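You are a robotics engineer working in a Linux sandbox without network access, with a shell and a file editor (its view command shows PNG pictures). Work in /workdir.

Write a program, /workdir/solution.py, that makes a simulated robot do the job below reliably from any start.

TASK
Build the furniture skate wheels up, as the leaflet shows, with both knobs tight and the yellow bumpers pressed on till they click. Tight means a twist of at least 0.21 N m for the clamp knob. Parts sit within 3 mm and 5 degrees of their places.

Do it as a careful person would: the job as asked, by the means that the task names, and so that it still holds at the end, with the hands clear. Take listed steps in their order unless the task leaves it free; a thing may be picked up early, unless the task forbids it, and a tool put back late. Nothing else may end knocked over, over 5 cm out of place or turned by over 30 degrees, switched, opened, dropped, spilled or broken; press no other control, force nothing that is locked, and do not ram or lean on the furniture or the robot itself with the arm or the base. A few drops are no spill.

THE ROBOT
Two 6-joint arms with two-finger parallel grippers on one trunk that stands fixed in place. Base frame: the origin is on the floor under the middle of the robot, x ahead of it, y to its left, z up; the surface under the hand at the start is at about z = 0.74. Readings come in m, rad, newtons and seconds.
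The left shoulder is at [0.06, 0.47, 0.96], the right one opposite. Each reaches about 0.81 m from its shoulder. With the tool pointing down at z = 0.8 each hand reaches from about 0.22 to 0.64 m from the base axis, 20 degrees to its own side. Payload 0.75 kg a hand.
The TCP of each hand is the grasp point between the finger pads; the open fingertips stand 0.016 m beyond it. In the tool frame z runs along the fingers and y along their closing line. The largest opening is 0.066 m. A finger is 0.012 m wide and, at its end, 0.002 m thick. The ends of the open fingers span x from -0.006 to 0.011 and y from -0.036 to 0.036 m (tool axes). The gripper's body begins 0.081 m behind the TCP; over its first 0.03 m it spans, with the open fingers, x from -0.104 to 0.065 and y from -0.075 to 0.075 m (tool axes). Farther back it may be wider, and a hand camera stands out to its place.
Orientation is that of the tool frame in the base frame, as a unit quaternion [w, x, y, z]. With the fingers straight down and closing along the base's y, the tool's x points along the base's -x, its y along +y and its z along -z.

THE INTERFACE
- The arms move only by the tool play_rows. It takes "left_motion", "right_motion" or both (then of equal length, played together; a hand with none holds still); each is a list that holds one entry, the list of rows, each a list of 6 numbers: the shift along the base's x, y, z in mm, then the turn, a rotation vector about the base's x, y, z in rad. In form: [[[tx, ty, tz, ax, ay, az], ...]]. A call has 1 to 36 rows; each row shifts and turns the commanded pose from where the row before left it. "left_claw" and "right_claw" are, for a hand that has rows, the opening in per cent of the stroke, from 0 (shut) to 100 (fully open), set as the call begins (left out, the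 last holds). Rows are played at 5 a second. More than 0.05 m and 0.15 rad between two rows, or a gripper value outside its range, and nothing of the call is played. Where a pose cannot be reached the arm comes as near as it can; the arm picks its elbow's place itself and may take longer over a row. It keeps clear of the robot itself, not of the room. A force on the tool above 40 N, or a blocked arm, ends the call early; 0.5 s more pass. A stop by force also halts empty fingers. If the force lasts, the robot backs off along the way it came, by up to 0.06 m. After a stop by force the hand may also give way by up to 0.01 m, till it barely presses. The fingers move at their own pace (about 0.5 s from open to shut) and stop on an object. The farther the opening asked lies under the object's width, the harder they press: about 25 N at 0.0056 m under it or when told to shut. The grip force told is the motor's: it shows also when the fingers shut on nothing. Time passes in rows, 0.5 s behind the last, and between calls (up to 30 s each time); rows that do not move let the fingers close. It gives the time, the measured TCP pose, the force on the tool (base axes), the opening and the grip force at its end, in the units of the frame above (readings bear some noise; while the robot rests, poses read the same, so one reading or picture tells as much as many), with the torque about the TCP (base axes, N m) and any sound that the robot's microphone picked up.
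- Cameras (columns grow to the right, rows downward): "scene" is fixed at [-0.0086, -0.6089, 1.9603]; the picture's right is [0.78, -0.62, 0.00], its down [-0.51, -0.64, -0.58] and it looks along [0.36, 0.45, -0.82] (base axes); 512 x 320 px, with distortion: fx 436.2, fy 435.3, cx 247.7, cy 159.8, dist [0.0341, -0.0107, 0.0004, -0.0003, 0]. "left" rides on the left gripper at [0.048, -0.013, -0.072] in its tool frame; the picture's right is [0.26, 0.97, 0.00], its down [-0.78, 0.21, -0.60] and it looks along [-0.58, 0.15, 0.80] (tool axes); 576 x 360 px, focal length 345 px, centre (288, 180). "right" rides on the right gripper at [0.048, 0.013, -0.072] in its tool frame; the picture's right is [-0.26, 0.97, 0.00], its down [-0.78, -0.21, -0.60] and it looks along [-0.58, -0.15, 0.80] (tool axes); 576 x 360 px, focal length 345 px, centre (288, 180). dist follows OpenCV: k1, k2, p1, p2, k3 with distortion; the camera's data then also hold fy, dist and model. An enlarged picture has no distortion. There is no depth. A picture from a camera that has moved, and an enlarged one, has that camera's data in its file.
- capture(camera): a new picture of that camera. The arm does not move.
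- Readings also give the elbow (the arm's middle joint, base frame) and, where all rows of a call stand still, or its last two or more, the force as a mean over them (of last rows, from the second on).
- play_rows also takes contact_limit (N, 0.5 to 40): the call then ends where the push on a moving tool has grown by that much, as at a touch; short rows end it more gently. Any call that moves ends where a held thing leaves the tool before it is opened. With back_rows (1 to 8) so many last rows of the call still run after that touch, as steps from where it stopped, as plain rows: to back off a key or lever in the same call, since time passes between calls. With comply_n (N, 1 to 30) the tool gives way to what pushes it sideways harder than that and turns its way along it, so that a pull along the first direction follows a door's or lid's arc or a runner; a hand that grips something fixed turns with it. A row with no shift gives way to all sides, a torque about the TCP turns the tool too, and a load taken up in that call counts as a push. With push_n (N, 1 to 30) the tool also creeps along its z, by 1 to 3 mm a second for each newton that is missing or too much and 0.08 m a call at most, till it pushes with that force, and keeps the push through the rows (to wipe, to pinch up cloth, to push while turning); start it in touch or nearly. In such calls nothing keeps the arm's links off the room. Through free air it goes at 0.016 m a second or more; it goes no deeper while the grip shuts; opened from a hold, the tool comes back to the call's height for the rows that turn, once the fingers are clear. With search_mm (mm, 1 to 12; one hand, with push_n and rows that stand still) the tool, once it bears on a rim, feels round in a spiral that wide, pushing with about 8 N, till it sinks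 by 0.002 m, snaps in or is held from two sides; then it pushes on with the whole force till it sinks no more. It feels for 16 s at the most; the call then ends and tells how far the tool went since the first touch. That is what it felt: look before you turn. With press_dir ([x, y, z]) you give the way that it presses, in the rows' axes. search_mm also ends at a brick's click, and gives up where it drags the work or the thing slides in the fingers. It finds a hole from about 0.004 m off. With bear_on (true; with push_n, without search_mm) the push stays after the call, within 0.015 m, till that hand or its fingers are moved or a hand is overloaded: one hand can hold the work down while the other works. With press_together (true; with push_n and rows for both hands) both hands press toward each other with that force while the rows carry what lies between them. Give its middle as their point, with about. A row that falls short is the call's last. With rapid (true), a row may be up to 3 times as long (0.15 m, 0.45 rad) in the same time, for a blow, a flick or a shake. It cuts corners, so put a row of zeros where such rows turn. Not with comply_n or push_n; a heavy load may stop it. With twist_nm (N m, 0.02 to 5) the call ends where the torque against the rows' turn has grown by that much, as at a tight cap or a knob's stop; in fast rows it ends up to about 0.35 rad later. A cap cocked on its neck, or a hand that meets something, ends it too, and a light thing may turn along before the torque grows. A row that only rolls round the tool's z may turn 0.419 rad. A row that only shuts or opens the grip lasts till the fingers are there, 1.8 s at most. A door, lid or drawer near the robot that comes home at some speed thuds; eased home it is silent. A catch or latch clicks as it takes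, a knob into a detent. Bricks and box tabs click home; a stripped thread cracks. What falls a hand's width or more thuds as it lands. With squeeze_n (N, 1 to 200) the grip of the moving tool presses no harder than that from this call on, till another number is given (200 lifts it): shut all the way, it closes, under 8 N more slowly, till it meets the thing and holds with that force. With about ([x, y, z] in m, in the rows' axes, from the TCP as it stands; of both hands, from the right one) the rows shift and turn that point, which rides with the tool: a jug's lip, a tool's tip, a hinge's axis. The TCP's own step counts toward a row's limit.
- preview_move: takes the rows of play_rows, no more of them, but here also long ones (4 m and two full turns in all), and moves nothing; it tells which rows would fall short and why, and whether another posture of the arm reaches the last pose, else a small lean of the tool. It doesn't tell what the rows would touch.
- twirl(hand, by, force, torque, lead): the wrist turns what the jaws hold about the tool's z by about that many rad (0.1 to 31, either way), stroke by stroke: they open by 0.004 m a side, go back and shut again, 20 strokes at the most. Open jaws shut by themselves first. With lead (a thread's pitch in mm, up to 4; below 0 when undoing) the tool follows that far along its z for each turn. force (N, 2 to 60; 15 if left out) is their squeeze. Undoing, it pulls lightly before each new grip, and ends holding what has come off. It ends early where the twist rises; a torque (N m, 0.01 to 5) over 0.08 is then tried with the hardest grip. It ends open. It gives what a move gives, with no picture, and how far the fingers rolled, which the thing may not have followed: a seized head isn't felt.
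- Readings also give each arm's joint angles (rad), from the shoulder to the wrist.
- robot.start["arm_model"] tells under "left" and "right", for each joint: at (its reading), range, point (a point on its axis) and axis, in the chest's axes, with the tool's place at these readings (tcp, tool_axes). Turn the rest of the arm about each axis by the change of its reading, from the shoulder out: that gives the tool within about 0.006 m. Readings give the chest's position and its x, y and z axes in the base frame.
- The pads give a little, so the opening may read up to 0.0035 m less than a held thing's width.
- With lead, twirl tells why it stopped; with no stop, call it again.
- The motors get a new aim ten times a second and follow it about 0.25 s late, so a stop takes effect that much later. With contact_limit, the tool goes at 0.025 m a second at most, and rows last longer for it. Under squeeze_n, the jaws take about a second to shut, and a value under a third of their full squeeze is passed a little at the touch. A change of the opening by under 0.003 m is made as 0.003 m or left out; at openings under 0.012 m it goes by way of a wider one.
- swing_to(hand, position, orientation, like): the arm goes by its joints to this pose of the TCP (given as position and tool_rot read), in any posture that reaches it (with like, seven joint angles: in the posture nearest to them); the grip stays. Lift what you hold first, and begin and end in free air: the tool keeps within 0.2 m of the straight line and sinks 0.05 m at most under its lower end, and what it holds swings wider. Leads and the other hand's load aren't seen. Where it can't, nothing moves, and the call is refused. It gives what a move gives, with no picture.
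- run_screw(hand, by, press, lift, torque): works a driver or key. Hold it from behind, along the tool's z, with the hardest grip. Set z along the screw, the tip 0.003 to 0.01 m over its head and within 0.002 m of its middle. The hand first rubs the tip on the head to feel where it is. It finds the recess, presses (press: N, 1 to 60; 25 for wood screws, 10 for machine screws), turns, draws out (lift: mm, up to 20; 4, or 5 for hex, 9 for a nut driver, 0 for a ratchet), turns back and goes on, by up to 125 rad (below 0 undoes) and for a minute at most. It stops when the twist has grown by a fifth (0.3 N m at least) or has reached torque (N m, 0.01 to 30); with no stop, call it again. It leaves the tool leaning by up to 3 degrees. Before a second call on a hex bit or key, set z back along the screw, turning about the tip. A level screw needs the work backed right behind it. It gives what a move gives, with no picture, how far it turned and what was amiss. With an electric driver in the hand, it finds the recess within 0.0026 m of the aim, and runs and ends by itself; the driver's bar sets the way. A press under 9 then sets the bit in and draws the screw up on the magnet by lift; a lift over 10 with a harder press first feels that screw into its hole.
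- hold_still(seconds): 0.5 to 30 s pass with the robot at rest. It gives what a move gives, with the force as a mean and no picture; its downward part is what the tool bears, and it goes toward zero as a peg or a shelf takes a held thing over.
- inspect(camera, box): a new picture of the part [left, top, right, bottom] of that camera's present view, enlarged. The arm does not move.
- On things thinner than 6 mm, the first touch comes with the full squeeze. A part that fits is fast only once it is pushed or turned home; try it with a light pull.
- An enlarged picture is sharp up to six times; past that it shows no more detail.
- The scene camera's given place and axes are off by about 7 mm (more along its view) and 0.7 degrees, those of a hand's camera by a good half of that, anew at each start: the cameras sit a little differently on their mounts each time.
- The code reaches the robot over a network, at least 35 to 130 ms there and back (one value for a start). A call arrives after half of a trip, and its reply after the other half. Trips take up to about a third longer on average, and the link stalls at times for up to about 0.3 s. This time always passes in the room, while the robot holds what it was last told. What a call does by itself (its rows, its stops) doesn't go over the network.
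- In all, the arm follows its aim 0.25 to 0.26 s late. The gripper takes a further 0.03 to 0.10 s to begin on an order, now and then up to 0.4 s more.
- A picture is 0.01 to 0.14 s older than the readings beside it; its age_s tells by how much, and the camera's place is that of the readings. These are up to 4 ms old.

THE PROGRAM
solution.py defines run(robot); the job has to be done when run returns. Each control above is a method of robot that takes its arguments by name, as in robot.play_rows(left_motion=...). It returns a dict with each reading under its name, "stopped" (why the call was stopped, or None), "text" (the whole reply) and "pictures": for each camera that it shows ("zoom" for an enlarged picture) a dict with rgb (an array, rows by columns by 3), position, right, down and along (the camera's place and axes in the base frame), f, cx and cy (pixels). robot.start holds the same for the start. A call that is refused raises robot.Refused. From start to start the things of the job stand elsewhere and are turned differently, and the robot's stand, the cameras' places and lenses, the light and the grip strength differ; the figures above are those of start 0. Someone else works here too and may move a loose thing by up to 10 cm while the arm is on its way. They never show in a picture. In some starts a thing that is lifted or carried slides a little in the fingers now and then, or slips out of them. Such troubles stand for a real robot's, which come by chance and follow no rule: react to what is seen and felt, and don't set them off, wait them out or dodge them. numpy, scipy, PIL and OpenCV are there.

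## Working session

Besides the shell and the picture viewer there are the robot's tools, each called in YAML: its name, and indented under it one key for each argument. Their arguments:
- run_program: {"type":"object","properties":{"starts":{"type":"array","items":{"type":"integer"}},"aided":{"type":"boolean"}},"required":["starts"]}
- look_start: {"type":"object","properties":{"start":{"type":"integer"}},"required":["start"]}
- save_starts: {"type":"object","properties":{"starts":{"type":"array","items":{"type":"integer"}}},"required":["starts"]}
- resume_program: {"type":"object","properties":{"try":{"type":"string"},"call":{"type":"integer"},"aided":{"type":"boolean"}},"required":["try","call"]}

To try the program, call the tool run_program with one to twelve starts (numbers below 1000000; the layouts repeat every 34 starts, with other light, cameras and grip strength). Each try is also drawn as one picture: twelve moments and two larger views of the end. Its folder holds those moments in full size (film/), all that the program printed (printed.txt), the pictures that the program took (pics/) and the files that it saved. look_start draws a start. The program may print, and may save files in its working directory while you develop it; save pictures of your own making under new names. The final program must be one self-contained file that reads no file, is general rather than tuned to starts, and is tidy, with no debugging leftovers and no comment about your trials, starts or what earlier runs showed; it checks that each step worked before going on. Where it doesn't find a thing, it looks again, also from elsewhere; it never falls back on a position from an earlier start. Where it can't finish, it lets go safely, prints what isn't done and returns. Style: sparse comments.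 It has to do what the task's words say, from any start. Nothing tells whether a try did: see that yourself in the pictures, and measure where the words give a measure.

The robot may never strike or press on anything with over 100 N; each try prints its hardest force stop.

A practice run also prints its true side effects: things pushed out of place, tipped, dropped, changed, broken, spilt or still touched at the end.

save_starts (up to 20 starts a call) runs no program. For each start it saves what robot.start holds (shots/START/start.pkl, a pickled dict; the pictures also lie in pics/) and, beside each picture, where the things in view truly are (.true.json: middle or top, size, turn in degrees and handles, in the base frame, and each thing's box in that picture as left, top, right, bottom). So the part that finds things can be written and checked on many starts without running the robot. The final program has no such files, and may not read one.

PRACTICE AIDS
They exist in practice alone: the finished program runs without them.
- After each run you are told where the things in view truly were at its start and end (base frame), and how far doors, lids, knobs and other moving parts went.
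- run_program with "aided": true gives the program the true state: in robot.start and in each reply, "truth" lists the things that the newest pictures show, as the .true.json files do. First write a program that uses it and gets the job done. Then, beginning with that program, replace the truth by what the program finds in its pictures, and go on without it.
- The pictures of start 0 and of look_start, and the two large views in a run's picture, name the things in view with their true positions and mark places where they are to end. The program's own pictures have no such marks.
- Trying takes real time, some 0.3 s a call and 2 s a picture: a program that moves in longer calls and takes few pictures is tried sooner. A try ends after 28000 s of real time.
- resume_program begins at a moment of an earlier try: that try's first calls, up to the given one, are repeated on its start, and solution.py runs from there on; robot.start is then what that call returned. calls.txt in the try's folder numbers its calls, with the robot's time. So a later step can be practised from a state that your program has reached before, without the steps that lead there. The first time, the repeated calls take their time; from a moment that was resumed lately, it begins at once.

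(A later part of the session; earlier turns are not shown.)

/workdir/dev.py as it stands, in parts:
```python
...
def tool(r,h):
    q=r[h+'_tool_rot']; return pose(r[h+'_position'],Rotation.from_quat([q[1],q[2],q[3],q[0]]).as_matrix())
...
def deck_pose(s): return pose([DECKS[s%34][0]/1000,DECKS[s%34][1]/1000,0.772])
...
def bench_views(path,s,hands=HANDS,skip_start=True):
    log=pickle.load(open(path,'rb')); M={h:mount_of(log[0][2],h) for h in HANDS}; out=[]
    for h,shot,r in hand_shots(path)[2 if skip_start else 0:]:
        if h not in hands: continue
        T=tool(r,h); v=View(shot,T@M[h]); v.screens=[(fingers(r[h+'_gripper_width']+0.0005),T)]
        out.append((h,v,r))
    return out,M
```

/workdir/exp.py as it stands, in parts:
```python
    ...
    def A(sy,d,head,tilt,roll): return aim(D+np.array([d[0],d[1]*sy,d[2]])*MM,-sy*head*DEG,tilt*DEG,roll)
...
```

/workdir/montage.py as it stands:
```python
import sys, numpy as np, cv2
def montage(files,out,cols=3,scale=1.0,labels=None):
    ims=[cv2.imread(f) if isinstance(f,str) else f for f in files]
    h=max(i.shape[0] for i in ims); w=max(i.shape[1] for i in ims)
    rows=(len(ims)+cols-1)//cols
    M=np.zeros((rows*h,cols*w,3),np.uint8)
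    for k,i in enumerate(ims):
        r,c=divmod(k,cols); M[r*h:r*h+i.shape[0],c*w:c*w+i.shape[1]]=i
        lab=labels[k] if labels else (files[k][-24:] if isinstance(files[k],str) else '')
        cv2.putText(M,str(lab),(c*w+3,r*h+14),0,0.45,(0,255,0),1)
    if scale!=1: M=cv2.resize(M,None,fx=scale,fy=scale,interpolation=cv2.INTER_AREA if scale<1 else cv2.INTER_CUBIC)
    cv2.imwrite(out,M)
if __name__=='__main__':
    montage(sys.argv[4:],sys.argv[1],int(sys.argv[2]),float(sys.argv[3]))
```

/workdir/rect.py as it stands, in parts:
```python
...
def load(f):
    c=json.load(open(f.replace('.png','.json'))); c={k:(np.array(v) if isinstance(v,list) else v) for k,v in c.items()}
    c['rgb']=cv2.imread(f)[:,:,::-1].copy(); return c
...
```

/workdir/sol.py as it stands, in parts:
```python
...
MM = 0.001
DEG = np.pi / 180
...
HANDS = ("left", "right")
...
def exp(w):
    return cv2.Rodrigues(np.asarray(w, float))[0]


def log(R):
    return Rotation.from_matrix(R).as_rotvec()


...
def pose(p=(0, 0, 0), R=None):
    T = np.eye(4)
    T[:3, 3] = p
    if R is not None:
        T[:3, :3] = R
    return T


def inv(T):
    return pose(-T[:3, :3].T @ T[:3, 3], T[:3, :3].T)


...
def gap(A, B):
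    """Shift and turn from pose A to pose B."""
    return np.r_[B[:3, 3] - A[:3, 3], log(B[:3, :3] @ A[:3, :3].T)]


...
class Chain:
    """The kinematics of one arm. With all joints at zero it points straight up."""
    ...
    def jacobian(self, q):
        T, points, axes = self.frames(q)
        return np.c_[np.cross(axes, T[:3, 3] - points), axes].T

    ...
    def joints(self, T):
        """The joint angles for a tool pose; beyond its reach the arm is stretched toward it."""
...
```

View /workdir/v/m.png

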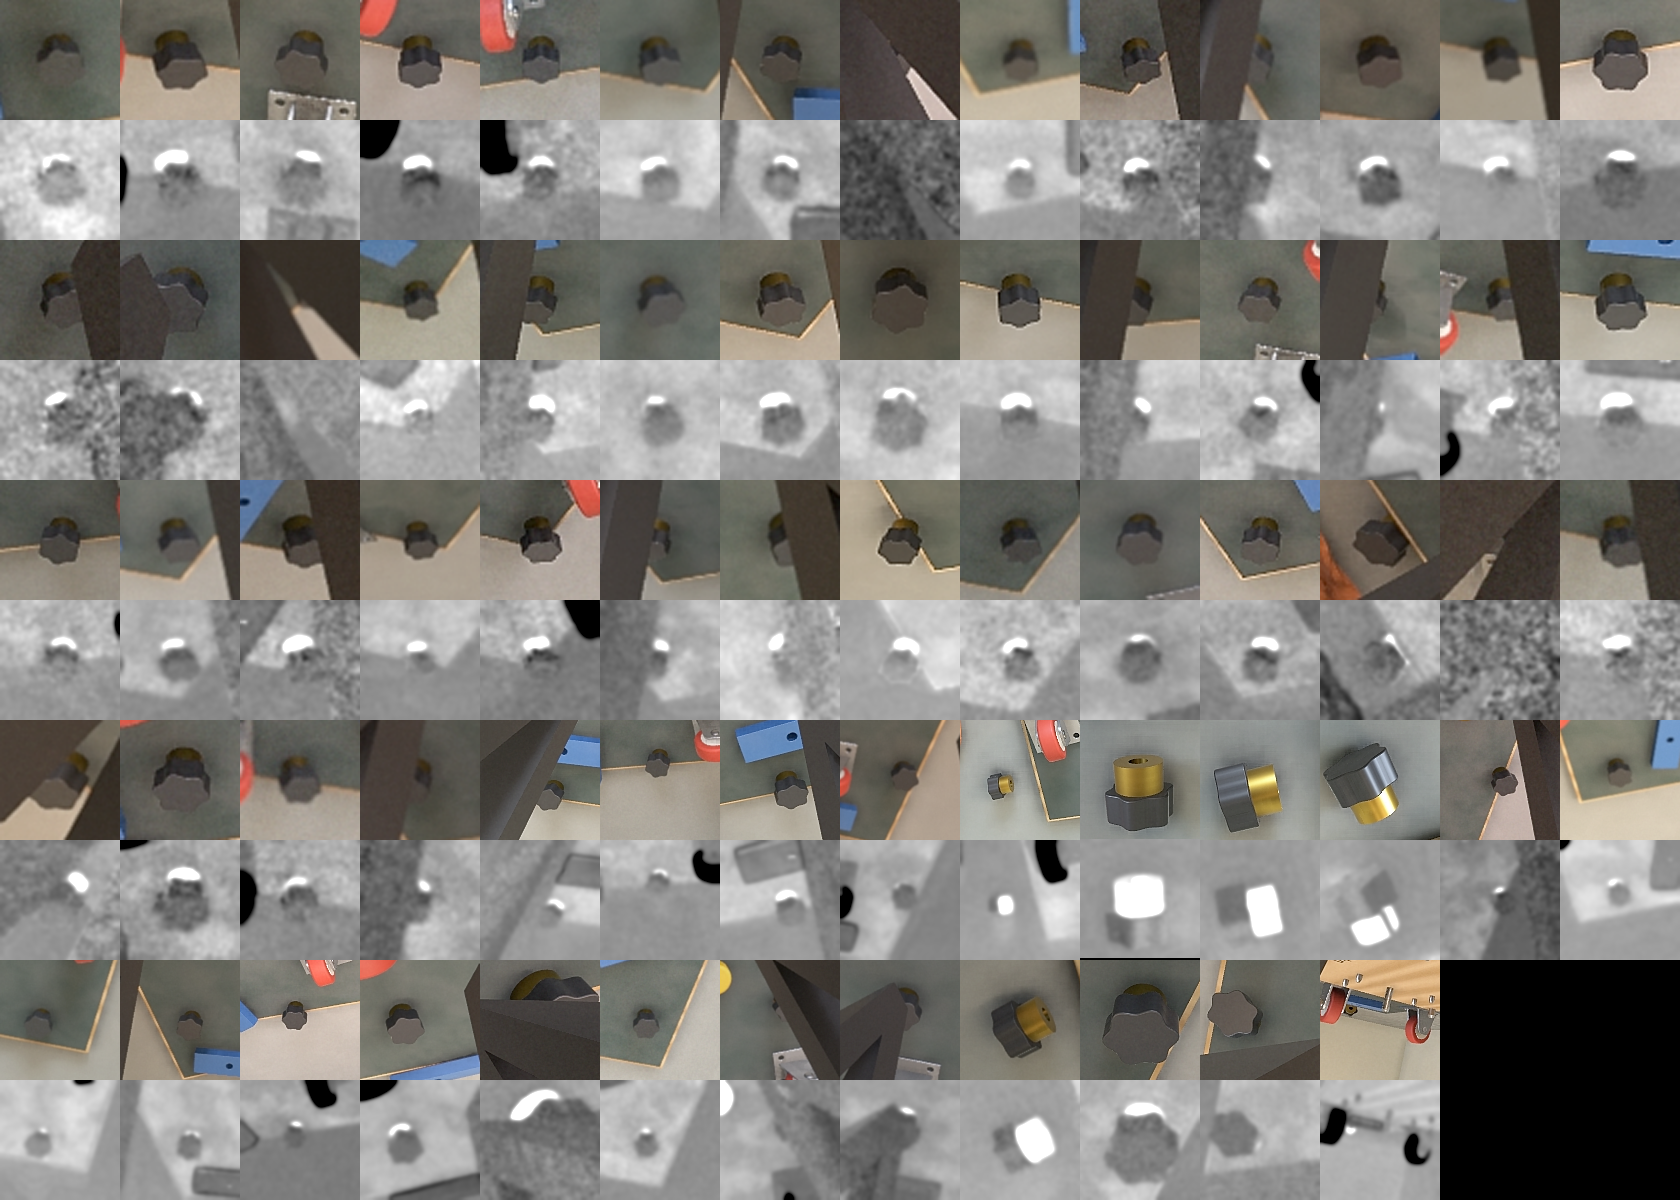

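```bash
cd /workdir; cat > t.py <<'EOF'
from dev import *
V,M=bench_views('runs/008_start11/log.pkl',11)
p,res=pickle.load(open('v/res8b.pkl','rb'))
V=[V[k] for k in range(len(V)) if k not in (15,20,21,22)]
log_=pickle.load(open('runs/008_start11/log.pkl','rb'))
D=deck_pose(11)
for hand in HANDS:
    ch=Chain(log_[0][2]['arm_model'][hand],[0,0,.96]); A=[];B=[];Q=[]
    for (h,v,r),T in zip(V,res):
        if h!=hand: continue
        q=np.array(r[h+'_joint angles'])[ch.real]*ch.signs
        true=D@inv(T)@tool(r,h); e=gap(tool(r,h),true); J=ch.jacobian(q)
        print(h,(q/DEG).round(0),'fk',(gap(ch.tool(q),tool(r,h))*1000).round(1),'err',(e*1000).round(1),'dq',(np.linalg.solve(J,e)*1000).round(0))
        A.append(J);B.append(e);Q.append(q)
    W=np.diag([1/.001]*3+[1/.005]*3)
    a=np.vstack([W@J for J in A]); b=np.concatenate([W@e for e in B])
    x=np.linalg.lstsq(a,b,rcond=None)[0]; print('offsets',x*1000); 
    R=np.array([e-J@x for J,e in zip(A,B)])*1000; print(R.round(1)); print(R.std(0))
    # plus tool-frame offset and base shift
    def ext(J,q):
        T=ch.tool(q); Z=np.zeros((3,3)); R=T[:3,:3]
        return np.c_[J,np.r_[R,Z],np.r_[Z,R],np.r_[np.eye(3),Z]]
    a=np.vstack([W@ext(J,q) for J,q in zip(A,Q)]); pr=np.diag(1/np.r_[[.04]*6,[.002]*3,[.01]*3,[.003]*3]**2)
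    x=np.linalg.solve(a.T@a+pr,a.T@b); print('ext',x*1000)
    R=np.array([e-ext(J,q)@x for J,e,q in zip(A,B,Q)])*1000; print(R.round(1)); print(R.std(0))
EOF
python3 t.py
```

```text
left [-30.  13.  92.  10.  59. 146.] fk [ 0.1  0.6  0.4  0.8 -0.4  2.5] err [ -5.9  -3.3  -1.9 -78.8 -38.3  41.8] dq [   3.  -47.   83.  -32. -102.  -51.]
left [-20.  13.  97.  12.  45. 153.] fk [-0.4 -0.1 -0.2 -0.   3.   0.5] err [ -2.8  -1.2   1.2 -73.3 -39.7  40.6] dq [ 11. -35.  59. -35. -82. -40.]
left [-37.  31.  83.  42.  37. 116.] fk [-0.3 -0.2  0.3 -0.4 -0.8 -0.5] err [ -6.4  -3.8   0.1 -88.3  -3.1  17.5] dq [  3. -30.  53. -13. -68. -70.]
left [-40.  36.  82.  33.  40. 118.] fk [-0.3 -0.4  0.   0.6  1.7 -1.5] err [ -5.9  -4.9  -0.4 -88.4  -3.3  29.1] dq [  2. -27.  53. -21. -75. -65.]
left [-36.  55.  61.  41.  28. 123.] fk [-0.3  0.2 -0.5 -0.6  2.8  1.5] err [ -6.6  -3.7   1.1 -88.1  -3.5  15.1] dq [   1.  -36.   78.   27.  -85. -108.]
left [-37.  52.  65.  58.  25. 107.] fk [-0.3  0.   0.1 -1.8  2.3  0.8] err [ -8.2  -3.8  -0.3 -86.7  12.    7.1] dq [   1.  -31.   66.   34.  -66. -116.]
left [-43.  45.  73.  22.  48. 125.] fk [-0.4 -0.1  0.2  0.2  0.4 -0.7] err [ -4.5  -6.1  -0.  -80.3  -3.   39.8] dq [  1. -25.  48. -35. -72. -50.]
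left [-44.  41.  76.  27.  47. 120.] fk [-0.4 -0.2 -0.1 -1.1  2.5  0.2] err [ -5.7  -5.7  -0.4 -83.6  -6.   34.5] dq [ -1. -28.  55. -22. -78. -64.]
left [-39.  52.  60.  24.  49. 128.] fk [-0.2 -0.  -0.6 -0.3  1.6 -0.3] err [ -4.8  -4.7   0.2 -85.5 -10.3  34. ] dq [  2. -38.  77. -24. -89. -65.]
left [-40.  50.  63.  29.  46. 124.] fk [-0.3  0.2 -0.8 -0.5  2.2  1.2] err [ -5.1  -4.5   0.3 -86.4  -7.9  29.6] dq [  2. -35.  71. -19. -84. -69.]
left [-27.  55.  61.  11.  25. 164.] fk [-0.1  0.3  0.1  0.4 -0.6  1.1] err [ -2.1  -1.    4.5 -84.7 -16.6  38. ] dq [  7. -32.  70. -40. -90. -38.]
left [-38.  40.  82.  11.  48. 137.] fk [ 0.1 -0.2  0.3  0.6 -2.1 -1.4] err [ -1.7  -5.3   0.2 -70.8   0.6  51. ] dq [  8. -15.  29. -56. -54. -22.]
left [-43.  43.  74.  21.  48. 126.] fk [ 0.2  0.3  0.3 -0.5 -0.4  2.9] err [ -3.6  -5.6  -0.2 -77.    8.6  36.7] dq [  6. -18.  34. -50. -58. -29.]
left [-36.  55.  61.  42.  28. 123.] fk [ 0.4  0.2  0.7 -0.6  0.8  2.4] err [ -5.6  -3.8   1.5 -90.5   3.7  12.5] dq [  5. -32.  67.  -1. -81. -79.]
left [-30.  38.  94. -21.  14.  28.] fk [-0.2 -0.4 -0.1 -0.9 -3.4  1.2] err [  1.8   2.7   4.3 -57.1 -25.6  67.8] dq [  3. -18.  46. -97. -82.  28.]
offsets [  3.78 -25.56  47.3  -33.52 -67.51 -47.04]
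[[ -3.1   1.   -0.2 -11.  -17.6  -3.7]
 [  0.2   2.9   1.5  -2.5 -10.6  -2.5]
 [  0.3   1.2   1.7  -0.   -9.9   6.8]
 [ -0.   -0.6  -0.   -4.2  -7.5   3. ]
 [ -1.7   2.1  -0.8   1.9 -15.3   4.1]
 [ -0.7   2.1   0.6   3.1 -16.5   9.7]
 [ -0.8  -1.6  -0.8  -3.9  -0.5  -0.9]
 [ -1.   -1.4  -0.4  -3.8  -8.1   1.1]
 [ -2.4   0.9  -1.   -5.8  -5.4   2.2]
 [ -1.7   1.   -0.4  -4.   -7.5   3.7]
 [ -1.5   1.6  -1.8  -4.2  -3.9  -4.9]
 [  1.1  -1.7  -1.   -5.4  14.7  -6. ]
 [  0.2  -1.3  -1.   -0.7  11.1  -4.3]
 [ -0.5   2.   -0.4  -0.4  -8.5   1.5]
 [  0.8  -2.9  -1.6  -8.1 -11.2 -15.2]]
[1.14 1.71 0.95 3.55 8.81 5.87]
ext [  4.16 -13.34   6.17 -36.01 -45.83 -35.45  -0.38  -0.22  -0.79  -3.48  -3.39  -2.22  -6.44   3.22  -6.76]
[[ -2.1   0.8  -1.3  -5.6 -15.    1.6]
 [  0.1   1.5   0.4  -0.3  -7.    1.9]
 [  0.5   0.1   1.    0.9  -0.9   1.4]
 [  0.2  -0.5   0.2  -2.1  -0.4   0.7]
 [ -0.9   0.1  -0.6   1.4  -5.4  -1.2]
 [ -0.7  -0.3  -0.1   2.8  -1.4   0.3]
 [  0.3  -0.8   0.3   0.5   3.5   0.5]
 [  0.1  -0.7   0.3   0.1  -3.3   0.8]
 [ -0.4   0.3  -0.3  -2.2  -1.3   2.5]
 [ -0.    0.4   0.2  -0.9  -2.3   2.2]
 [ -0.4   0.1  -0.8  -4.6   0.6  -0.7]
 [  1.2  -0.3   0.4   0.5  17.3  -1.2]
 [  1.3  -0.4  -0.1   3.8  14.9  -2.7]
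 [  0.2  -0.   -0.2  -0.9   1.5  -3.9]
 [ -0.1   0.   -0.4  -1.9   0.5  -5.7]]
[0.81 0.58 0.54 2.41 7.57 2.29]
right [  37.   20.   81.  -13.   66. -138.] fk [ 0.2 -0.1 -0.5  1.5  2.1 -2.2] err [ -1.2  -0.3  -3.4   1.2 -10.9 -39.2] dq [  7.  -2.  17. -19. -13.  56.]
right [  28.   18.   89.  -18.   52. -143.] fk [-0.6  0.4 -0.1  1.1  0.3 -0.8] err [ -0.5  -2.5  -3.8  17.7  -3.8 -40.1] dq [ -3.  -2.  17.  -6. -15.  49.]
right [ 44.  38.  76. -59.  42. -98.] fk [ 0.4 -0.  -0.6 -0.1  0.2 -1.4] err [  0.8  -3.6  -2.3  24.7  -8.7 -33.7] dq [ -2.   2.   9. -24.   4.  64.]
right [  48.   43.   74.  -50.   44. -101.] fk [-0.3  0.2 -0.3  0.9  1.6 -1.3] err [  1.1  -3.8  -4.1  23.2  -2.2 -40.6] dq [ -3.   6.   6. -13.   1.  58.]
offsets [-2.33  3.86  3.33 -6.49  2.   46.86]
[[ -1.7   2.3  -0.5  -2.5 -13.1   6.9]
 [ -0.4   0.   -0.7   6.3  -7.1   2.7]
 [  0.2  -1.3   0.7  -2.   -8.7  -3.9]
 [  0.5  -1.2  -1.2   1.4  -2.   -6. ]]
[0.84 1.43 0.69 3.54 3.98 5.14]
ext [-5.65  1.45 -1.12  7.1   4.18 31.   -0.09 -0.06  1.25 -4.79 11.14  1.94 -1.4   0.07 -1.27]
[[-0.5  1.4 -0.1 -7.  -6.6  1.3]
 [ 0.2 -0.5 -0.4  3.5  1.7  0. ]
 [-0.2 -0.2  1.  -0.3 -2.   1.7]
 [ 0.3 -0.7 -0.7  2.9  4.1 -2.1]]
[0.31 0.8  0.66 4.16 4.01 1.48]
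```

```bash
cd /workdir; cat > t.py <<'EOF'
from dev import *
np.set_printoptions(precision=0,suppress=True,linewidth=220,formatter={'float':lambda x:'%5.0f'%x})
log_=pickle.load(open('runs/008_start11/log.pkl','rb'))
for hand in HANDS:
    ch=Chain(log_[0][2]['arm_model'][hand],[0,0,.96]); prev=ch.joints(tool(log_[0][2],hand))
    for n,k,r in log_:
        if n=='play_rows' and hand+'_motion' in k:
            q=ch.joints(tool(r,hand)); qc=k['qc'][hand]
            print(hand[0],len(k[hand+'_motion'][0]),'\tq',q/DEG,'move',(q-prev)*1000,'e',(q-qc)*1000,'F',np.array(r[hand+'_force']),'t %.1f'%r['time']); prev=q
print(log_[3][2]['text'])
print({k:(v if k not in('pictures','arm_model','text') else '...') for k,v in log_[3][2].items()})
EOF
python3 t.py
```

```text
l 11 	q [  -26     8    91     1    81   -26] move [-1203   107    83    16  -221 -1197] e [   -8    -4    -7    16    10    -4] F [    2    -1     4] t 2.8
l 8 	q [  -30    13    92    10    59   146] move [  -72    86    20   161  -382  2986] e [   11     3   -14   -29    28    16] F [   -4     2     1] t 5.0
l 2 	q [  -20    13    97    12    46   153] move [  175    -3    83    36  -241   137] e [   11    28   -22   -43    35    37] F [   12    -4    -1] t 6.2
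l 5 	q [  -37    31    83    42    37   116] move [ -297   316  -234   523  -148  -656] e [    4    -7     8   -61     9    59] F [  -10     7     1] t 8.0
l 2 	q [  -40    36    82    33    40   119] move [  -61    85   -14  -156    50    48] e [    9    -5     5   -47     4    53] F [  -10     8     1] t 9.2
l 3 	q [  -36    55    61    41    28   124] move [   70   330  -377   135  -200    86] e [    5    -6    12   -84    14    76] F [  -11     8     4] t 12.4
l 1 	q [  -37    52    65    58    25   108] move [  -10   -43    77   291   -57  -279] e [    8    30   -13   -96     4    85] F [   12   -11    -7] t 13.3
l 5 	q [  -43    45    73    22    48   125] move [ -104  -126   132  -629   391   303] e [    8    29   -10   -30     9    31] F [   12   -11    -6] t 15.0
l 1 	q [  -44    41    76    27    47   120] move [  -20   -76    57    88   -18   -77] e [    9    25    -8   -46    12    38] F [   12   -10    -4] t 15.9
l 2 	q [  -39    52    60    24    49   128] move [   80   195  -284   -45    35   130] e [    8    -6    18   -26     8    26] F [  -13    10     2] t 17.1
l 1 	q [  -40    50    63    29    46   124] move [  -17   -33    55    92   -45   -77] e [    9    30    -7   -45    12    44] F [   15   -13    -4] t 18.1
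l 3 	q [  -27    55    61    11    25   164] move [  227    80   -25  -314  -368   706] e [    9    -4    12   -36    27    38] F [  -13     7     4] t 19.4
l 5 	q [  -38    40    82    11    48   137] move [ -179  -249   361    -7   402  -480] e [    8    23    -5   -28     9    39] F [   11    -9    -7] t 21.4
l 2 	q [  -43    43    74    21    48   125] move [  -92    46  -141   173    -3  -194] e [    7    -8    15   -43    11    40] F [   -9     8     3] t 22.5
l 4 	q [  -36    55    61    41    28   123] move [  115   207  -231   358  -338   -37] e [    6    -6    14   -77    12    72] F [  -10     8     3] t 24.0
l 7 	q [  -20    13    97    13    45   153] move [  283  -733   627  -494   284   518] e [    7    26   -18   -29    19    29] F [   10    -4    -0] t 26.1
l 8 	q [  -21    12    98    16    44   -29] move [  -13   -12    23    50   -16 -3182] e [   -7    15     5    21     4   -12] F [    4    -2    -3] t 28.4
l 12 	q [  -29    31   104   -88     8    96] move [ -134   323   112 -1813  -628  2188] e [   -1   -10     7   -13    -6    10] F [   -0     2     4] t 31.4
l 2 	q [  -30    38    94   -21    14    28] move [  -30   127  -177  1166   108 -1187] e [   -1   -11    32     7   -25   -16] F [   -9     5     4] t 32.7
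l 5 	q [  -20    28   106   -53    33    91] move [  173  -167   203  -547   334  1102] e [   -2    16    11   -22   -18    20] F [   10    -4    -6] t 34.5
r 11 	q [   25     9    90     0    81    25] move [ -349  -273   308     4   -37  -343] e [    0    20   -19     2    13     2] F [   12     6     2] t 2.8
r 8 	q [   37    20    81   -13    66  -138] move [  205   184  -152  -227  -274 -2859] e [   -1    15   -36    11    63    -4] F [   -8    -8    -1] t 5.0
r 2 	q [   28    18    89   -18    51  -143] move [ -154   -33   130   -94  -249   -73] e [    3    42   -47     6    69    -3] F [   13     6    -1] t 6.2
r 5 	q [   44    38    75   -59    42   -97] move [  280   349  -232  -719  -167   787] e [    3     7   -28    81    45   -77] F [   -9    -7     2] t 8.0
r 2 	q [   48    43    74   -50    44  -101] move [   66    82   -26   169    34   -62] e [    3     6   -21    40    37   -49] F [   -8    -9     2] t 9.2
r 6 	q [   28    18    89   -19    51  -143] move [ -342  -433   257   544   126  -730] e [    6    40   -49     0    61    -7] F [   11     6    -2] t 11.2
taken
{'stopped': None, 'text': '...', 'taken': '', 'pictures': '...'}
```

```bash
cd /workdir; cat > t.py <<'EOF'
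from dev import *
np.set_printoptions(precision=0,suppress=True,linewidth=220,formatter={'float':lambda x:'%5.0f'%x})
Rd=np.diag([-1.,1,-1])
for f in ['runs/008_start11/log.pkl','runs/007_start4/log.pkl','runs/007_start14/log.pkl','runs/006_start1/log.pkl']:
  log_=pickle.load(open(f,'rb')); print(f)
  for hand in HANDS:
    ch=Chain(log_[0][2]['arm_model'][hand],[0,0,.96]); T0=tool(log_[0][2],hand); prev=ch.joints(T0)
    C=pose(T0[:3,3],Rd); print(hand,T0[:3,3]*1000,'e0',(prev-ch.joints(C))*1000,'F',np.array(log_[0][2][hand+'_force'])); n_=0
    for n,k,r in log_:
        if n=='play_rows' and hand+'_motion' in k:
            for row in k[hand+'_motion'][0]:
                C=pose(C[:3,3]+np.array(row[:3])*MM,exp(row[3:])@C[:3,:3])
            q=ch.joints(tool(r,hand)); qc=ch.joints(C); n_+=1
            tau=ch.jacobian(q).T@np.r_[r[hand+'_force'],r[hand+'_wrist_torque']]
            if n_<(21 if '008' in f else 7): print(hand[0],len(k[hand+'_motion'][0]),'\tq',q/DEG,'move',(q-prev)*1000,'e',(q-qc)*1000,'tau',tau*100)
            prev=q
EOF
python3 t.py
```

```text
runs/008_start11/log.pkl
left [  325   719  1070] e0 [   -0    20   -24     0    34    -2] F [   -1     0     0]
l 11 	q [  -26     8    91     1    81   -26] move [-1203   107    83    16  -221 -1197] e [    6     3   -16   -12    23    12] tau [   -4  -140  -163    -4   -19     0]
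l 8 	q [  -30    13    92    10    59   146] move [  -72    86    20   161  -382  2986] e [   -2    -1    -3    10    17   -20] tau [   28   -51    85    -6    95    -5]
l 2 	q [  -20    13    97    12    46   153] move [  175    -3    83    36  -241   137] e [   -1    23    -8     7    19   -14] tau [  -17    85  -284    -0  -193   -10]
l 5 	q [  -37    31    83    42    37   116] move [ -297   316  -234   523  -148  -656] e [   -6    -3    13    -1    19    -2] tau [  101     8   300   -43   209    -7]
l 2 	q [  -40    36    82    33    40   119] move [  -61    85   -14  -156    50    48] e [   -2    -2     8     6    12    -2] tau [   77    38   337   -28   191     7]
l 3 	q [  -36    55    61    41    28   124] move [   70   330  -377   135  -200    86] e [   -3    -4    19    -2    18    -8] tau [  107   -33   247   -30   192   -12]
l 1 	q [  -37    52    65    58    25   108] move [  -10   -43    77   291   -57  -279] e [   -1    35    -8   -12    21    -2] tau [ -185   259  -145     1  -158    -5]
l 5 	q [  -43    45    73    22    48   125] move [ -104  -126   132  -629   391   303] e [   -2    32    -8    15    13   -13] tau [  -93    98  -349    18  -308     2]
l 1 	q [  -44    41    76    27    47   120] move [  -20   -76    57    88   -18   -77] e [   -2    29    -6     0    19    -7] tau [  -42    24  -361    28  -257    -4]
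l 2 	q [  -39    52    60    24    49   128] move [   80   195  -284   -45    35   130] e [   -2    -4    22    20     8   -17] tau [   53    70   356   -25   254     3]
l 1 	q [  -40    50    63    29    46   124] move [  -17   -33    55    92   -45   -77] e [   -1    33    -4     3    17    -2] tau [ -116    32  -381    17  -303    -4]
l 3 	q [  -27    55    61    11    25   164] move [  227    80   -25  -314  -368   706] e [    1   -10    35    44    -3   -44] tau [   46   -36   273     6   195     7]
l 5 	q [  -38    40    82    11    48   137] move [ -179  -249   361    -7   402  -480] e [   -3    23     0    15     5    -4] tau [  -63   100  -331    10  -282     7]
l 2 	q [  -43    43    74    21    48   125] move [  -92    46  -141   173    -3  -194] e [   -3    -6    17     2    15    -4] tau [   83    46   331   -27   247    -4]
l 4 	q [  -36    55    61    41    28   123] move [  115   207  -231   358  -338   -37] e [   -3    -4    22     5    16   -12] tau [  155   -28   224   -17   185    -5]
l 7 	q [  -20    13    97    13    45   153] move [  283  -733   627  -494   284   518] e [   -6    21    -3    21     3   -22] tau [  -54    -2  -316    18  -221     7]
l 8 	q [  -21    12    98    16    44   -29] move [  -13   -12    23    50   -16 -3182] e [    6    18    -8   -31    17    37] tau [  -47   142   -28    -2   -80     8]
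l 12 	q [  -29    31   104   -88     8    96] move [ -134   323   112 -1813  -628  2188] e [    7    -8   -10   311    12  -309] tau [   43  -181   -89    -1    11     3]
l 2 	q [  -30    38    94   -21    14    28] move [  -30   127  -177  1166   108 -1187] e [    6    -7    12   -18    20    11] tau [   -1   -67   218     4    91    -3]
l 5 	q [  -20    28   106   -53    33    91] move [  173  -167   203  -547   334  1102] e [   -2    23   -13    40    12   -41] tau [   86   143  -227   -16  -178     8]
right [  395  -132   969] e0 [    1    11   -18    -1    22    -3] F [    0    -1     0]
r 11 	q [   25     9    90     0    81    25] move [ -349  -273   308     4   -37  -343] e [    2    29   -32    -3    33     1] tau [    7   -11  -367    -9  -240    -1]
r 8 	q [   37    20    81   -13    66  -138] move [  205   184  -152  -227  -274 -2859] e [   -3     5   -19    12    42    -9] tau [ -122    72   343    -3   250     3]
r 2 	q [   28    18    89   -18    51  -143] move [ -154   -33   130   -94  -249   -73] e [    0    34   -33     8    47   -10] tau [   39    71  -325   -10  -233     7]
r 5 	q [   44    38    75   -59    42   -97] move [  280   349  -232  -719  -167   787] e [    1     1   -11    54    27   -56] tau [  -68   -76   198    51   176    10]
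r 2 	q [   48    43    74   -50    44  -101] move [   66    82   -26   169    34   -62] e [    2    -1    -3    17    18   -31] tau [ -108   -26   256    28   173   -10]
r 6 	q [   28    18    89   -19    51  -143] move [ -342  -433   257   544   126  -730] e [    3    32   -34     3    39   -14] tau [   86    61  -292   -19  -243    -7]
runs/007_start4/log.pkl
left [  346    68  1029] e0 [   -0    16   -27     0    28     4] F [    1    -1     0]
l 11 	q [    8   -22   113    -1    89     7] move [ 1085  -890  1026   -12  -150  1077] e [   -5    13   -32     4    31    -5] tau [   -8    -5  -268    -1  -195     0]
l 6 	q [  -19    13    79    -4    99   -19] move [ -464   600  -582   -64   172  -467] e [   -1     3   -18     2    25     1] tau [  -33    96   326     4   160     1]
l 6 	q [  -38    32    68    -1    81    -8] move [ -328   330  -191    57  -319   204] e [   -5    -4    -5    -6    34    -2] tau [  -62    81   376   -25   298    -2]
right [  330  -256  1086] e0 [    0     9   -10    -0    14    -4] F [    0    -1    -0]
r 11 	q [   -8   -22   113     0    89    -7] move [ -803  -341   444     5  -106  -795] e [   -1    14   -23    -5    28    -1] tau [    1   -40  -297    -4  -127     3]
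r 6 	q [   19    13    80     4    99    19] move [  462   600  -575    63   166   465] e [   -5     3     0    -6    13    -6] tau [    2    83   343   -21   186     0]
r 6 	q [   38    32    68     1    80     8] move [  326   341  -208   -59  -320  -203] e [   -2     8    -4     2    23    -3] tau [  -30    97   374     2   284     3]
r 12 	q [   29    13   120    -1    48    81] move [ -153  -342   910   -26  -566  1278] e [    1    15   -14    -5    26    -3] tau [   30    -4  -353    19  -200     4]
r 12 	q [   28    12   121     1    47    -1] move [  -11    -9    12    27    -8 -1420] e [   -0     6    -3    -1    19    -1] tau [   -4    33  -115   -11   -65    -4]
r 12 	q [   28    12   120     1    49   -81] move [   -4     0   -10     8    24 -1406] e [   -3    -2    -0     3    23    -6] tau [   32    58   237     3   117    -3]
runs/007_start14/log.pkl
left [  338   103  1025] e0 [   -0    11   -17     1    20     4] F [   -0     1    -0]
l 10 	q [    8   -22   113    -1    89     8] move [ 1056  -752   793   -13   -54  1050] e [   -2     6   -21     1    22    -1] tau [   12   -21  -183    12  -132    -5]
l 6 	q [  -19    12    80    -4    99   -19] move [ -464   599  -580   -64   174  -464] e [    1    -5    -3     2    16     7] tau [  -18    59   294    19   160     2]
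l 6 	q [  -37    31    69    -1    80    -7] move [ -320   335  -193    54  -328   208] e [    4    -7     9   -10    17     8] tau [    9   127   384    -8   274    -3]
l 6 	q [  -33    16   115    -1    51     1] move [   84  -272   797     3  -514   139] e [   -2     4    -7    -2    30     1] tau [   -5    69  -236    -0  -159     1]
right [  365  -202  1040] e0 [    0    10   -13    -1    18    -4] F [   -0     1     0]
r 10 	q [   -7   -22   113     1    88    -7] move [ -852  -550   555    11   -22  -846] e [    3    11   -21    -1    16     1] tau [   19     1  -236     9  -182    -1]
r 6 	q [   19    12    80     4    99    19] move [  459   599  -579    65   177   463] e [   -5    -0    -2     0    12    -7] tau [   34    57   288    -5   156    -2]
r 6 	q [   37    31    69     1    80     7] move [  324   332  -194   -57  -320  -207] e [   -4    -6     7     9    22    -8] tau [  -15    61   331     3   269     4]
r 16 	q [    2    49    55    -1    75    80] move [ -622   313  -239   -30   -83  1271] e [    0    -5    10    -3     8    -7] tau [  -14   161   434   -11   317    -6]
r 12 	q [    2    50    55     0    76    -0] move [   -3     6   -13    20     9 -1400] e [    4     0    -0    -2    14     1] tau [   26   -40    33     1    56     0]
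r 12 	q [    1    51    52     1    78   -80] move [   -5    23   -42     8    43 -1401] e [   -1     6    -9     4    23    -3] tau [   18    60   215     2   170     2]
runs/006_start1/log.pkl
left [  398   124   969] e0 [   -1    13   -21     3    25     3] F [    0    -1     0]
l 12 	q [   -4   -11   113    -1    78    -4] move [  732  -666   763   -13  -110   724] e [   -8    11   -28     3    31   -11] tau [   -7   -13  -314     4  -222     2]
l 15 	q [  -26    14   101   -51    56    90] move [ -380   442  -218  -879  -384  1647] e [    7    -5    -0    16    18   -17] tau [ -140    -9   259    61   158     3]
l 15 	q [   -4   -12   114    -1    78    -3] move [  381  -448   238   871   374 -1631] e [   -6     6    -9    -5    21     5] tau [   13   129   150     5   -10     0]
right [  262  -120  1070] e0 [   -0    10   -14     1    18    -4] F [   -1    -0     0]
r 12 	q [    3   -12   114     1    78     3] move [ -995  -372   654    13  -303  -996] e [  -10     1   -18     2    19   -16] tau [    8  -102  -101    -5    22     1]
r 12 	q [   39    32    74     1    74    39] move [  631   769  -692    -2   -69   629] e [   -3   -10    22     7     3   -13] tau [  -51   123   420   -13   268     2]
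r 14 	q [   39    33    72     1    76   -51] move [   -1    20   -37     7    37 -1563] e [    0    -3     8     4    12     1] tau [    2   130   428    -1   276     1]
r 14 	q [   39    34    72     0    75    39] move [   -0     3     9   -11   -25  1571] e [   -4    14    -6     3    15    -5] tau [  -35    64   -31    -0   -61     2]
r 2 	q [   39    47    48     0    85    39] move [   -8   229  -426    -1   190    -5] e [    3    -6    17     2     5     5] tau [   46   223   469    10   361     3]
r 6 	q [   37    42    67     0    58     2] move [  -23   -88   329    -3  -471  -638] e [    0    30    -9     2    22     1] tau [   55   -36  -474     8  -363    -4]
```

```bash
cd /workdir; cat > t.py <<'EOF'
from dev import *
np.set_printoptions(precision=0,suppress=True,linewidth=220,formatter={'float':lambda x:'%6.1f'%x})
Rd=np.diag([-1.,1,-1]); A=[]
for f in ['runs/006_start1/log.pkl']:
  log_=pickle.load(open(f,'rb')); print(f)
  for hand in ['right']:
    ch=Chain(log_[0][2]['arm_model'][hand],[0,0,.96]); T0=tool(log_[0][2],hand); prev=ch.joints(T0); pT=T0
    C=pose(T0[:3,3],Rd); n_=0
    for n,k,r in log_:
        if n=='play_rows' and hand+'_motion' in k:
            for row in k[hand+'_motion'][0]:
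                C=pose(C[:3,3]+np.array(row[:3])*MM,exp(row[3:])@C[:3,:3])
            q=ch.joints(tool(r,hand)); qc=ch.joints(C); n_+=1
            qq=np.array(r[hand+'_joint angles'])[ch.real]*ch.signs; A.append(qq)
            if n_>5: print(len(k[hand+'_motion'][0]),'cmd',np.sum(k[hand+'_motion'][0],0)[:3],'got',gap(pT,tool(r,hand))[:3]*1000,'move',(q-prev)*1000,'e',(q-qc)*1000)
            prev=q; pT=tool(r,hand)
A=np.array(A); print(abs(np.exp(2j*np.pi*A/(2*np.pi/4096)).mean(0))*100)
print(log_[-2][2]['text'])
EOF
python3 t.py
```

```text
runs/006_start1/log.pkl
6 cmd [  20.0    0.0  -30.0] got [  20.9   -1.4  -43.5] move [ -23.4  -88.0  329.4   -3.1 -470.7 -637.6] e [   0.2   30.3   -9.3    1.9   22.0    0.6]
6 cmd [ -30.0    0.0  -40.0] got [ -28.6   -2.7  -24.6] move [  27.5  102.7 -125.6   -0.2  244.6  631.3] e [  -4.0  -14.7   28.1   -0.9   -4.9  -11.8]
5 cmd [  70.0    0.0    0.0] got [  66.0    1.3  -18.2] move [ -30.1  -27.3  174.4 -163.6 -521.4 -276.7] e [  -1.0   25.3    4.4   13.7   13.4   -9.6]
9 cmd [ -30.0  -30.0   30.0] got [ -28.6  -28.4   46.3] move [ -98.5  -19.8 -172.5  312.2  483.3 -1289.3] e [   1.9   -4.9   14.2   -2.2   10.4   -1.5]
8 cmd [  20.0   40.0  -20.0] got [  21.3   39.8  -32.6] move [  83.3  -52.2  291.5 -141.8 -645.3  904.3] e [  -1.2   24.5   -5.9    9.4   18.5  -11.8]
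1 cmd [   2.0    0.0    0.0] got [   0.1    0.0    0.1] move [  -0.2   -0.5    1.2    0.8   -2.2   -4.7] e [   0.9   18.8    5.1    8.1   11.6  -12.7]
1 cmd [   2.0    0.0    0.0] got [   0.2   -0.1    0.2] move [   0.1    0.1   -1.1   -2.3    1.3   -0.9] e [   3.3   13.7   14.0    3.6    8.2   -9.8]
1 cmd [   2.0    0.0    0.0] got [   2.2   -0.8    2.1] move [  -4.1   -0.4   -6.1    4.9    4.0   -5.5] e [   1.5    8.0   17.9    6.4    7.4  -11.6]
1 cmd [   2.0    0.0    0.0] got [   1.4    0.1    1.9] move [  -1.9   -0.4   -5.6    3.8    3.5   -4.5] e [   1.8    2.3   22.4    8.1    6.1  -12.4]
1 cmd [  -2.0    0.0    0.0] got [   0.7   -0.4    0.3] move [  -1.4    0.6   -2.2    1.2    1.7   -2.2] e [  -1.9    8.2   10.1   11.4   12.6  -18.3]
1 cmd [  -2.0    0.0    0.0] got [   0.0    0.0    0.1] move [   0.0   -0.2   -0.1   -0.0    0.2    0.0] e [  -4.2   13.3   -0.0   13.5   17.6  -22.1]
1 cmd [  -2.0    0.0    0.0] got [  -2.1   -0.8   -2.7] move [   1.8   -0.6    9.8   -4.5   -4.8    9.4] e [  -4.7   17.9   -0.2   11.1   17.6  -16.4]
1 cmd [  -2.0    0.0    0.0] got [  -1.8    0.5   -1.9] move [   2.9   -0.5    8.1   -2.3   -7.6    4.4] e [  -4.1   22.6   -1.9   10.9   14.6  -15.8]
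1 cmd [  -2.0    0.0    0.0] got [  -2.8    0.0   -2.6] move [   3.3   -0.9   10.0   -3.1   -4.7    3.4] e [  -3.2   26.8   -1.6   10.1   14.5  -16.3]
1 cmd [  -2.0    0.0    0.0] got [  -2.0   -0.8    0.0] move [   1.1   -6.5   12.5   -0.9   -6.0    1.6] e [  -4.5   25.4    1.3   11.5   13.0  -18.7]
1 cmd [  -2.0    0.0    0.0] got [  -2.0    1.0   -0.4] move [   4.0   -2.4    6.2   -3.4   -3.8    6.4] e [  -2.9   28.0   -2.0   10.4   13.7  -16.3]
1 cmd [  -2.0    0.0    0.0] got [  -2.6   -0.4   -0.3] move [   2.4   -6.6   13.9   -2.1   -7.3    4.0] e [  -2.8   26.3    2.4   10.7   10.9  -16.5]
1 cmd [   2.0    0.0    0.0] got [   0.0    0.0    0.1] move [   0.0   -0.2   -0.0   -0.0    0.2    0.0] e [  -0.5   21.2   11.8    8.3    6.6  -12.4]
1 cmd [   2.0    0.0    0.0] got [  -0.2   -0.2    0.4] move [   0.0   -0.5   -1.5   -0.6    4.8   -3.5] e [   2.0   15.6   19.9    5.4    6.9  -11.8]
1 cmd [   2.0    0.0    0.0] got [   2.9    0.9    3.7] move [  -2.0   -0.1  -11.6    2.0    5.1   -4.1] e [   2.3   10.4   17.9    5.1    7.5  -11.9]
1 cmd [   2.0    0.0    0.0] got [   2.8    1.1    3.4] move [  -1.8    1.4  -13.9    2.9    7.7   -4.5] e [   2.8    6.7   13.8    5.8   10.6  -12.5]
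1 cmd [   0.0    2.0    0.0] got [   1.1    0.6    1.9] move [   0.2   -0.7   -4.4   -2.4    1.5    1.9] e [  -0.3    2.2   16.5    6.4    8.7  -15.9]
1 cmd [   0.0    2.0    0.0] got [   1.5    1.4    2.7] move [   0.8    0.1   -8.6   -2.3    3.8    8.3] e [  -2.6   -1.6   15.2    7.0    9.0  -12.8]
1 cmd [   0.0    2.0    0.0] got [  -0.3    2.4    1.7] move [   3.7    0.0   -5.5   -1.1    3.0    4.4] e [  -2.1   -5.5   17.1    8.9    8.5  -13.5]
1 cmd [   0.0    2.0    0.0] got [   0.3    0.3    0.5] move [   0.1    0.5   -2.9   -0.1    2.3    0.2] e [  -5.1   -8.8   21.7   11.6    7.3  -18.4]
1 cmd [   0.0   -2.0    0.0] got [   0.1    0.1    0.0] move [   0.0    0.4   -0.9   -0.0    0.4    0.1] e [  -1.9   -4.5   13.4    8.7   11.2  -13.3]
1 cmd [   0.0   -2.0    0.0] got [   0.3    0.2    0.3] move [   0.4   -1.0    2.3   -2.4   -5.4    1.4] e [   1.6   -1.6    8.3    3.4    9.3   -6.7]
1 cmd [   0.0   -2.0    0.0] got [   0.1   -1.9   -1.9] move [  -4.2    1.4    2.9    8.7   -0.2  -16.1] e [   0.6    3.6    3.9    9.2   12.6  -17.6]
1 cmd [   0.0   -2.0    0.0] got [  -1.1   -0.9   -1.5] move [   0.3   -1.1    6.8   -2.5   -3.3    2.1] e [   4.1    6.4    3.5    3.7   12.8  -10.3]
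1 cmd [   0.0   -2.0    0.0] got [   0.9   -2.8   -1.6] move [  -5.3   -0.1    6.2    3.6   -5.7   -5.2] e [   2.0   10.0    2.5    4.2   10.4  -10.2]
1 cmd [   0.0   -2.0    0.0] got [   0.0   -2.3   -1.4] move [  -4.2   -0.5    4.9    6.0   -0.7   -8.4] e [   1.1   13.2    0.3    7.2   13.1  -13.2]
1 cmd [   0.0   -2.0    0.0] got [  -0.3   -2.2   -2.3] move [  -3.6    0.7    5.8    5.2   -2.3   -6.7] e [   0.7   17.7   -0.9    9.3   14.1  -14.4]
1 cmd [   0.0   -2.0    0.0] got [  -0.9   -1.2   -1.5] move [  -0.4   -0.9    6.6   -1.9   -3.3    0.9] e [   3.5   20.4   -1.2    4.2   14.1   -8.1]
1 cmd [   0.0    2.0    0.0] got [  -0.4   -0.3   -0.5] move [  -0.4    0.1    1.0    2.4    0.9   -4.1] e [  -0.2   16.8    6.8    9.8   11.7  -17.7]
1 cmd [   0.0    2.0    0.0] got [   0.0    0.0    0.1] move [   0.7   -0.8    1.8   -3.7   -2.7    7.8] e [  -2.7   12.3   15.6    9.2    5.7  -15.3]
1 cmd [   0.0    2.0    0.0] got [  -0.1    0.3    0.4] move [   0.8   -0.5   -0.6   -1.6    0.9    3.9] e [  -5.1    8.1   22.1   10.7    3.3  -16.8]
1 cmd [   0.0    2.0    0.0] got [   1.0    3.1    3.6] move [   3.5    0.2  -12.3   -1.9    7.4    4.3] e [  -4.8    4.5   16.9   11.9    7.2  -17.8]
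1 cmd [   0.0    0.0    2.0] got [  -0.5    1.1    0.3] move [   1.9    1.0   -3.8    0.2    4.8   -0.2] e [  -2.9    8.8   14.4   12.1    7.5  -18.0]
1 cmd [   0.0    0.0    2.0] got [  -0.8   -0.6   -0.2] move [   1.0   -0.7    0.2   -5.7    5.9    5.6] e [  -1.9   11.4   15.9    6.4    8.8  -12.4]
1 cmd [   0.0    0.0    2.0] got [  -0.2   -0.1    0.1] move [  -0.2   -0.1   -0.8    1.2    2.8   -1.0] e [  -2.0   14.4   16.5    7.7    6.9  -13.4]
1 cmd [   0.0    0.0    2.0] got [   0.1    0.1    1.0] move [  -0.2   -0.5   -3.4    1.2    5.8   -1.0] e [  -2.2   17.1   14.4    8.9    8.1  -14.4]
1 cmd [   0.0    0.0   -2.0] got [   0.1    0.2    0.3] move [   0.2    0.1   -1.4   -0.2    1.2    0.3] e [  -2.0   14.1   11.6    8.7   14.0  -14.1]
1 cmd [   0.0    0.0   -2.0] got [   0.8    0.5    0.6] move [  -0.1   -0.5    0.8    0.2   -6.5   -0.3] e [  -2.2   10.4   11.1    8.8   12.1  -14.3]
1 cmd [   0.0    0.0   -2.0] got [   1.0    0.9    0.7] move [   0.4    0.4   -1.0   -0.9   -6.2    2.3] e [  -1.8    7.5    8.8    8.0   10.5  -12.0]
1 cmd [   0.0    0.0   -2.0] got [   0.0    0.1    0.0] move [  -0.0    0.2   -0.5    0.9    0.4   -2.6] e [  -1.8    4.5    7.0    8.8   15.5  -14.6]
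1 cmd [   0.0    0.0   -2.0] got [   0.3    0.3    0.2] move [   0.4    0.3   -0.6   -1.4   -1.5    1.4] e [  -1.4    1.5    5.1    7.4   18.5  -13.2]
1 cmd [   0.0    0.0   -2.0] got [   0.6    0.5    0.4] move [  -0.7   -1.0    3.0    4.4   -9.2   -4.4] e [  -2.1   -2.8    7.0   11.8   13.8  -17.7]
1 cmd [   0.0    0.0   -2.0] got [   0.5    0.4    0.2] move [   0.4    0.7   -1.2   -2.1   -2.0    3.2] e [  -1.7   -5.5    4.7    9.7   16.3  -14.4]
1 cmd [   0.0    0.0   -2.0] got [   0.3    0.3   -1.4] move [  -0.4    2.8    1.0    2.7   -6.1   -2.3] e [  -2.0   -6.1    4.5   12.4   14.6  -16.7]
1 cmd [   0.0    0.0    2.0] got [  -0.1    0.0   -0.2] move [   0.1    0.1    0.6   -0.1   -0.7    0.2] e [  -1.9   -2.6    6.2   12.3    9.4  -16.5]
1 cmd [   0.0    0.0    2.0] got [  -0.3   -0.3   -0.4] move [   1.1    0.7   -1.2   -7.1    4.0    6.8] e [  -0.8    1.4    6.2    5.2    8.9   -9.7]
1 cmd [   0.0    0.0    2.0] got [  -0.9   -0.7   -0.5] move [  -0.1   -0.4    0.4    0.1    6.1   -0.1] e [  -0.9    4.3    7.7    5.2   10.6   -9.8]
1 cmd [   0.0    0.0    2.0] got [  -0.5   -0.4   -0.5] move [  -0.7    0.5   -0.6    3.4    4.5   -4.4] e [  -1.5    8.1    8.3    8.7   10.5  -14.2]
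[  22.7   10.6   48.2   16.9    7.1   20.8]
time: 74.3
left_position: [0.3495, 0.4479, 1.005]
left_tool_rot: [0.001, 0.003, 1.0, -0.008]
left_force: [1.2, -0.5, 0.9]
left_wrist_torque: [-0.03, 0.0, -0.01]
left_gripper_width: 0.0659
left_grip_force: 0.1
left_joint angles: [0.065, -0.209, 0.0, 1.984, 0.016, 1.363, 0.056]
left_elbow: [0.056, 0.4699, 1.266]
right_position: [0.5461, -0.1128, 0.8315]
right_tool_rot: [0.238, -0.293, 0.922, 0.082]
right_force: [-4.8, -3.1, 0.5]
right_wrist_torque: [0.18, -0.17, -0.01]
right_gripper_width: 0.0659
right_grip_force: 0.1
right_joint angles: [0.632, 0.714, 0.0, 1.347, 0.009, 0.571, 0.009]
right_elbow: [0.2551, -0.327, 1.1481]
right joints allow a turn about the tool's z of: [2.967, -2.967]
chest position: [0.0, 0.0001, 0.9599]
chest axes: [[1.0, 0.0, 0.0], [0.0, 1.0, 0.0], [0.0, 0.0, 1.0]]
```

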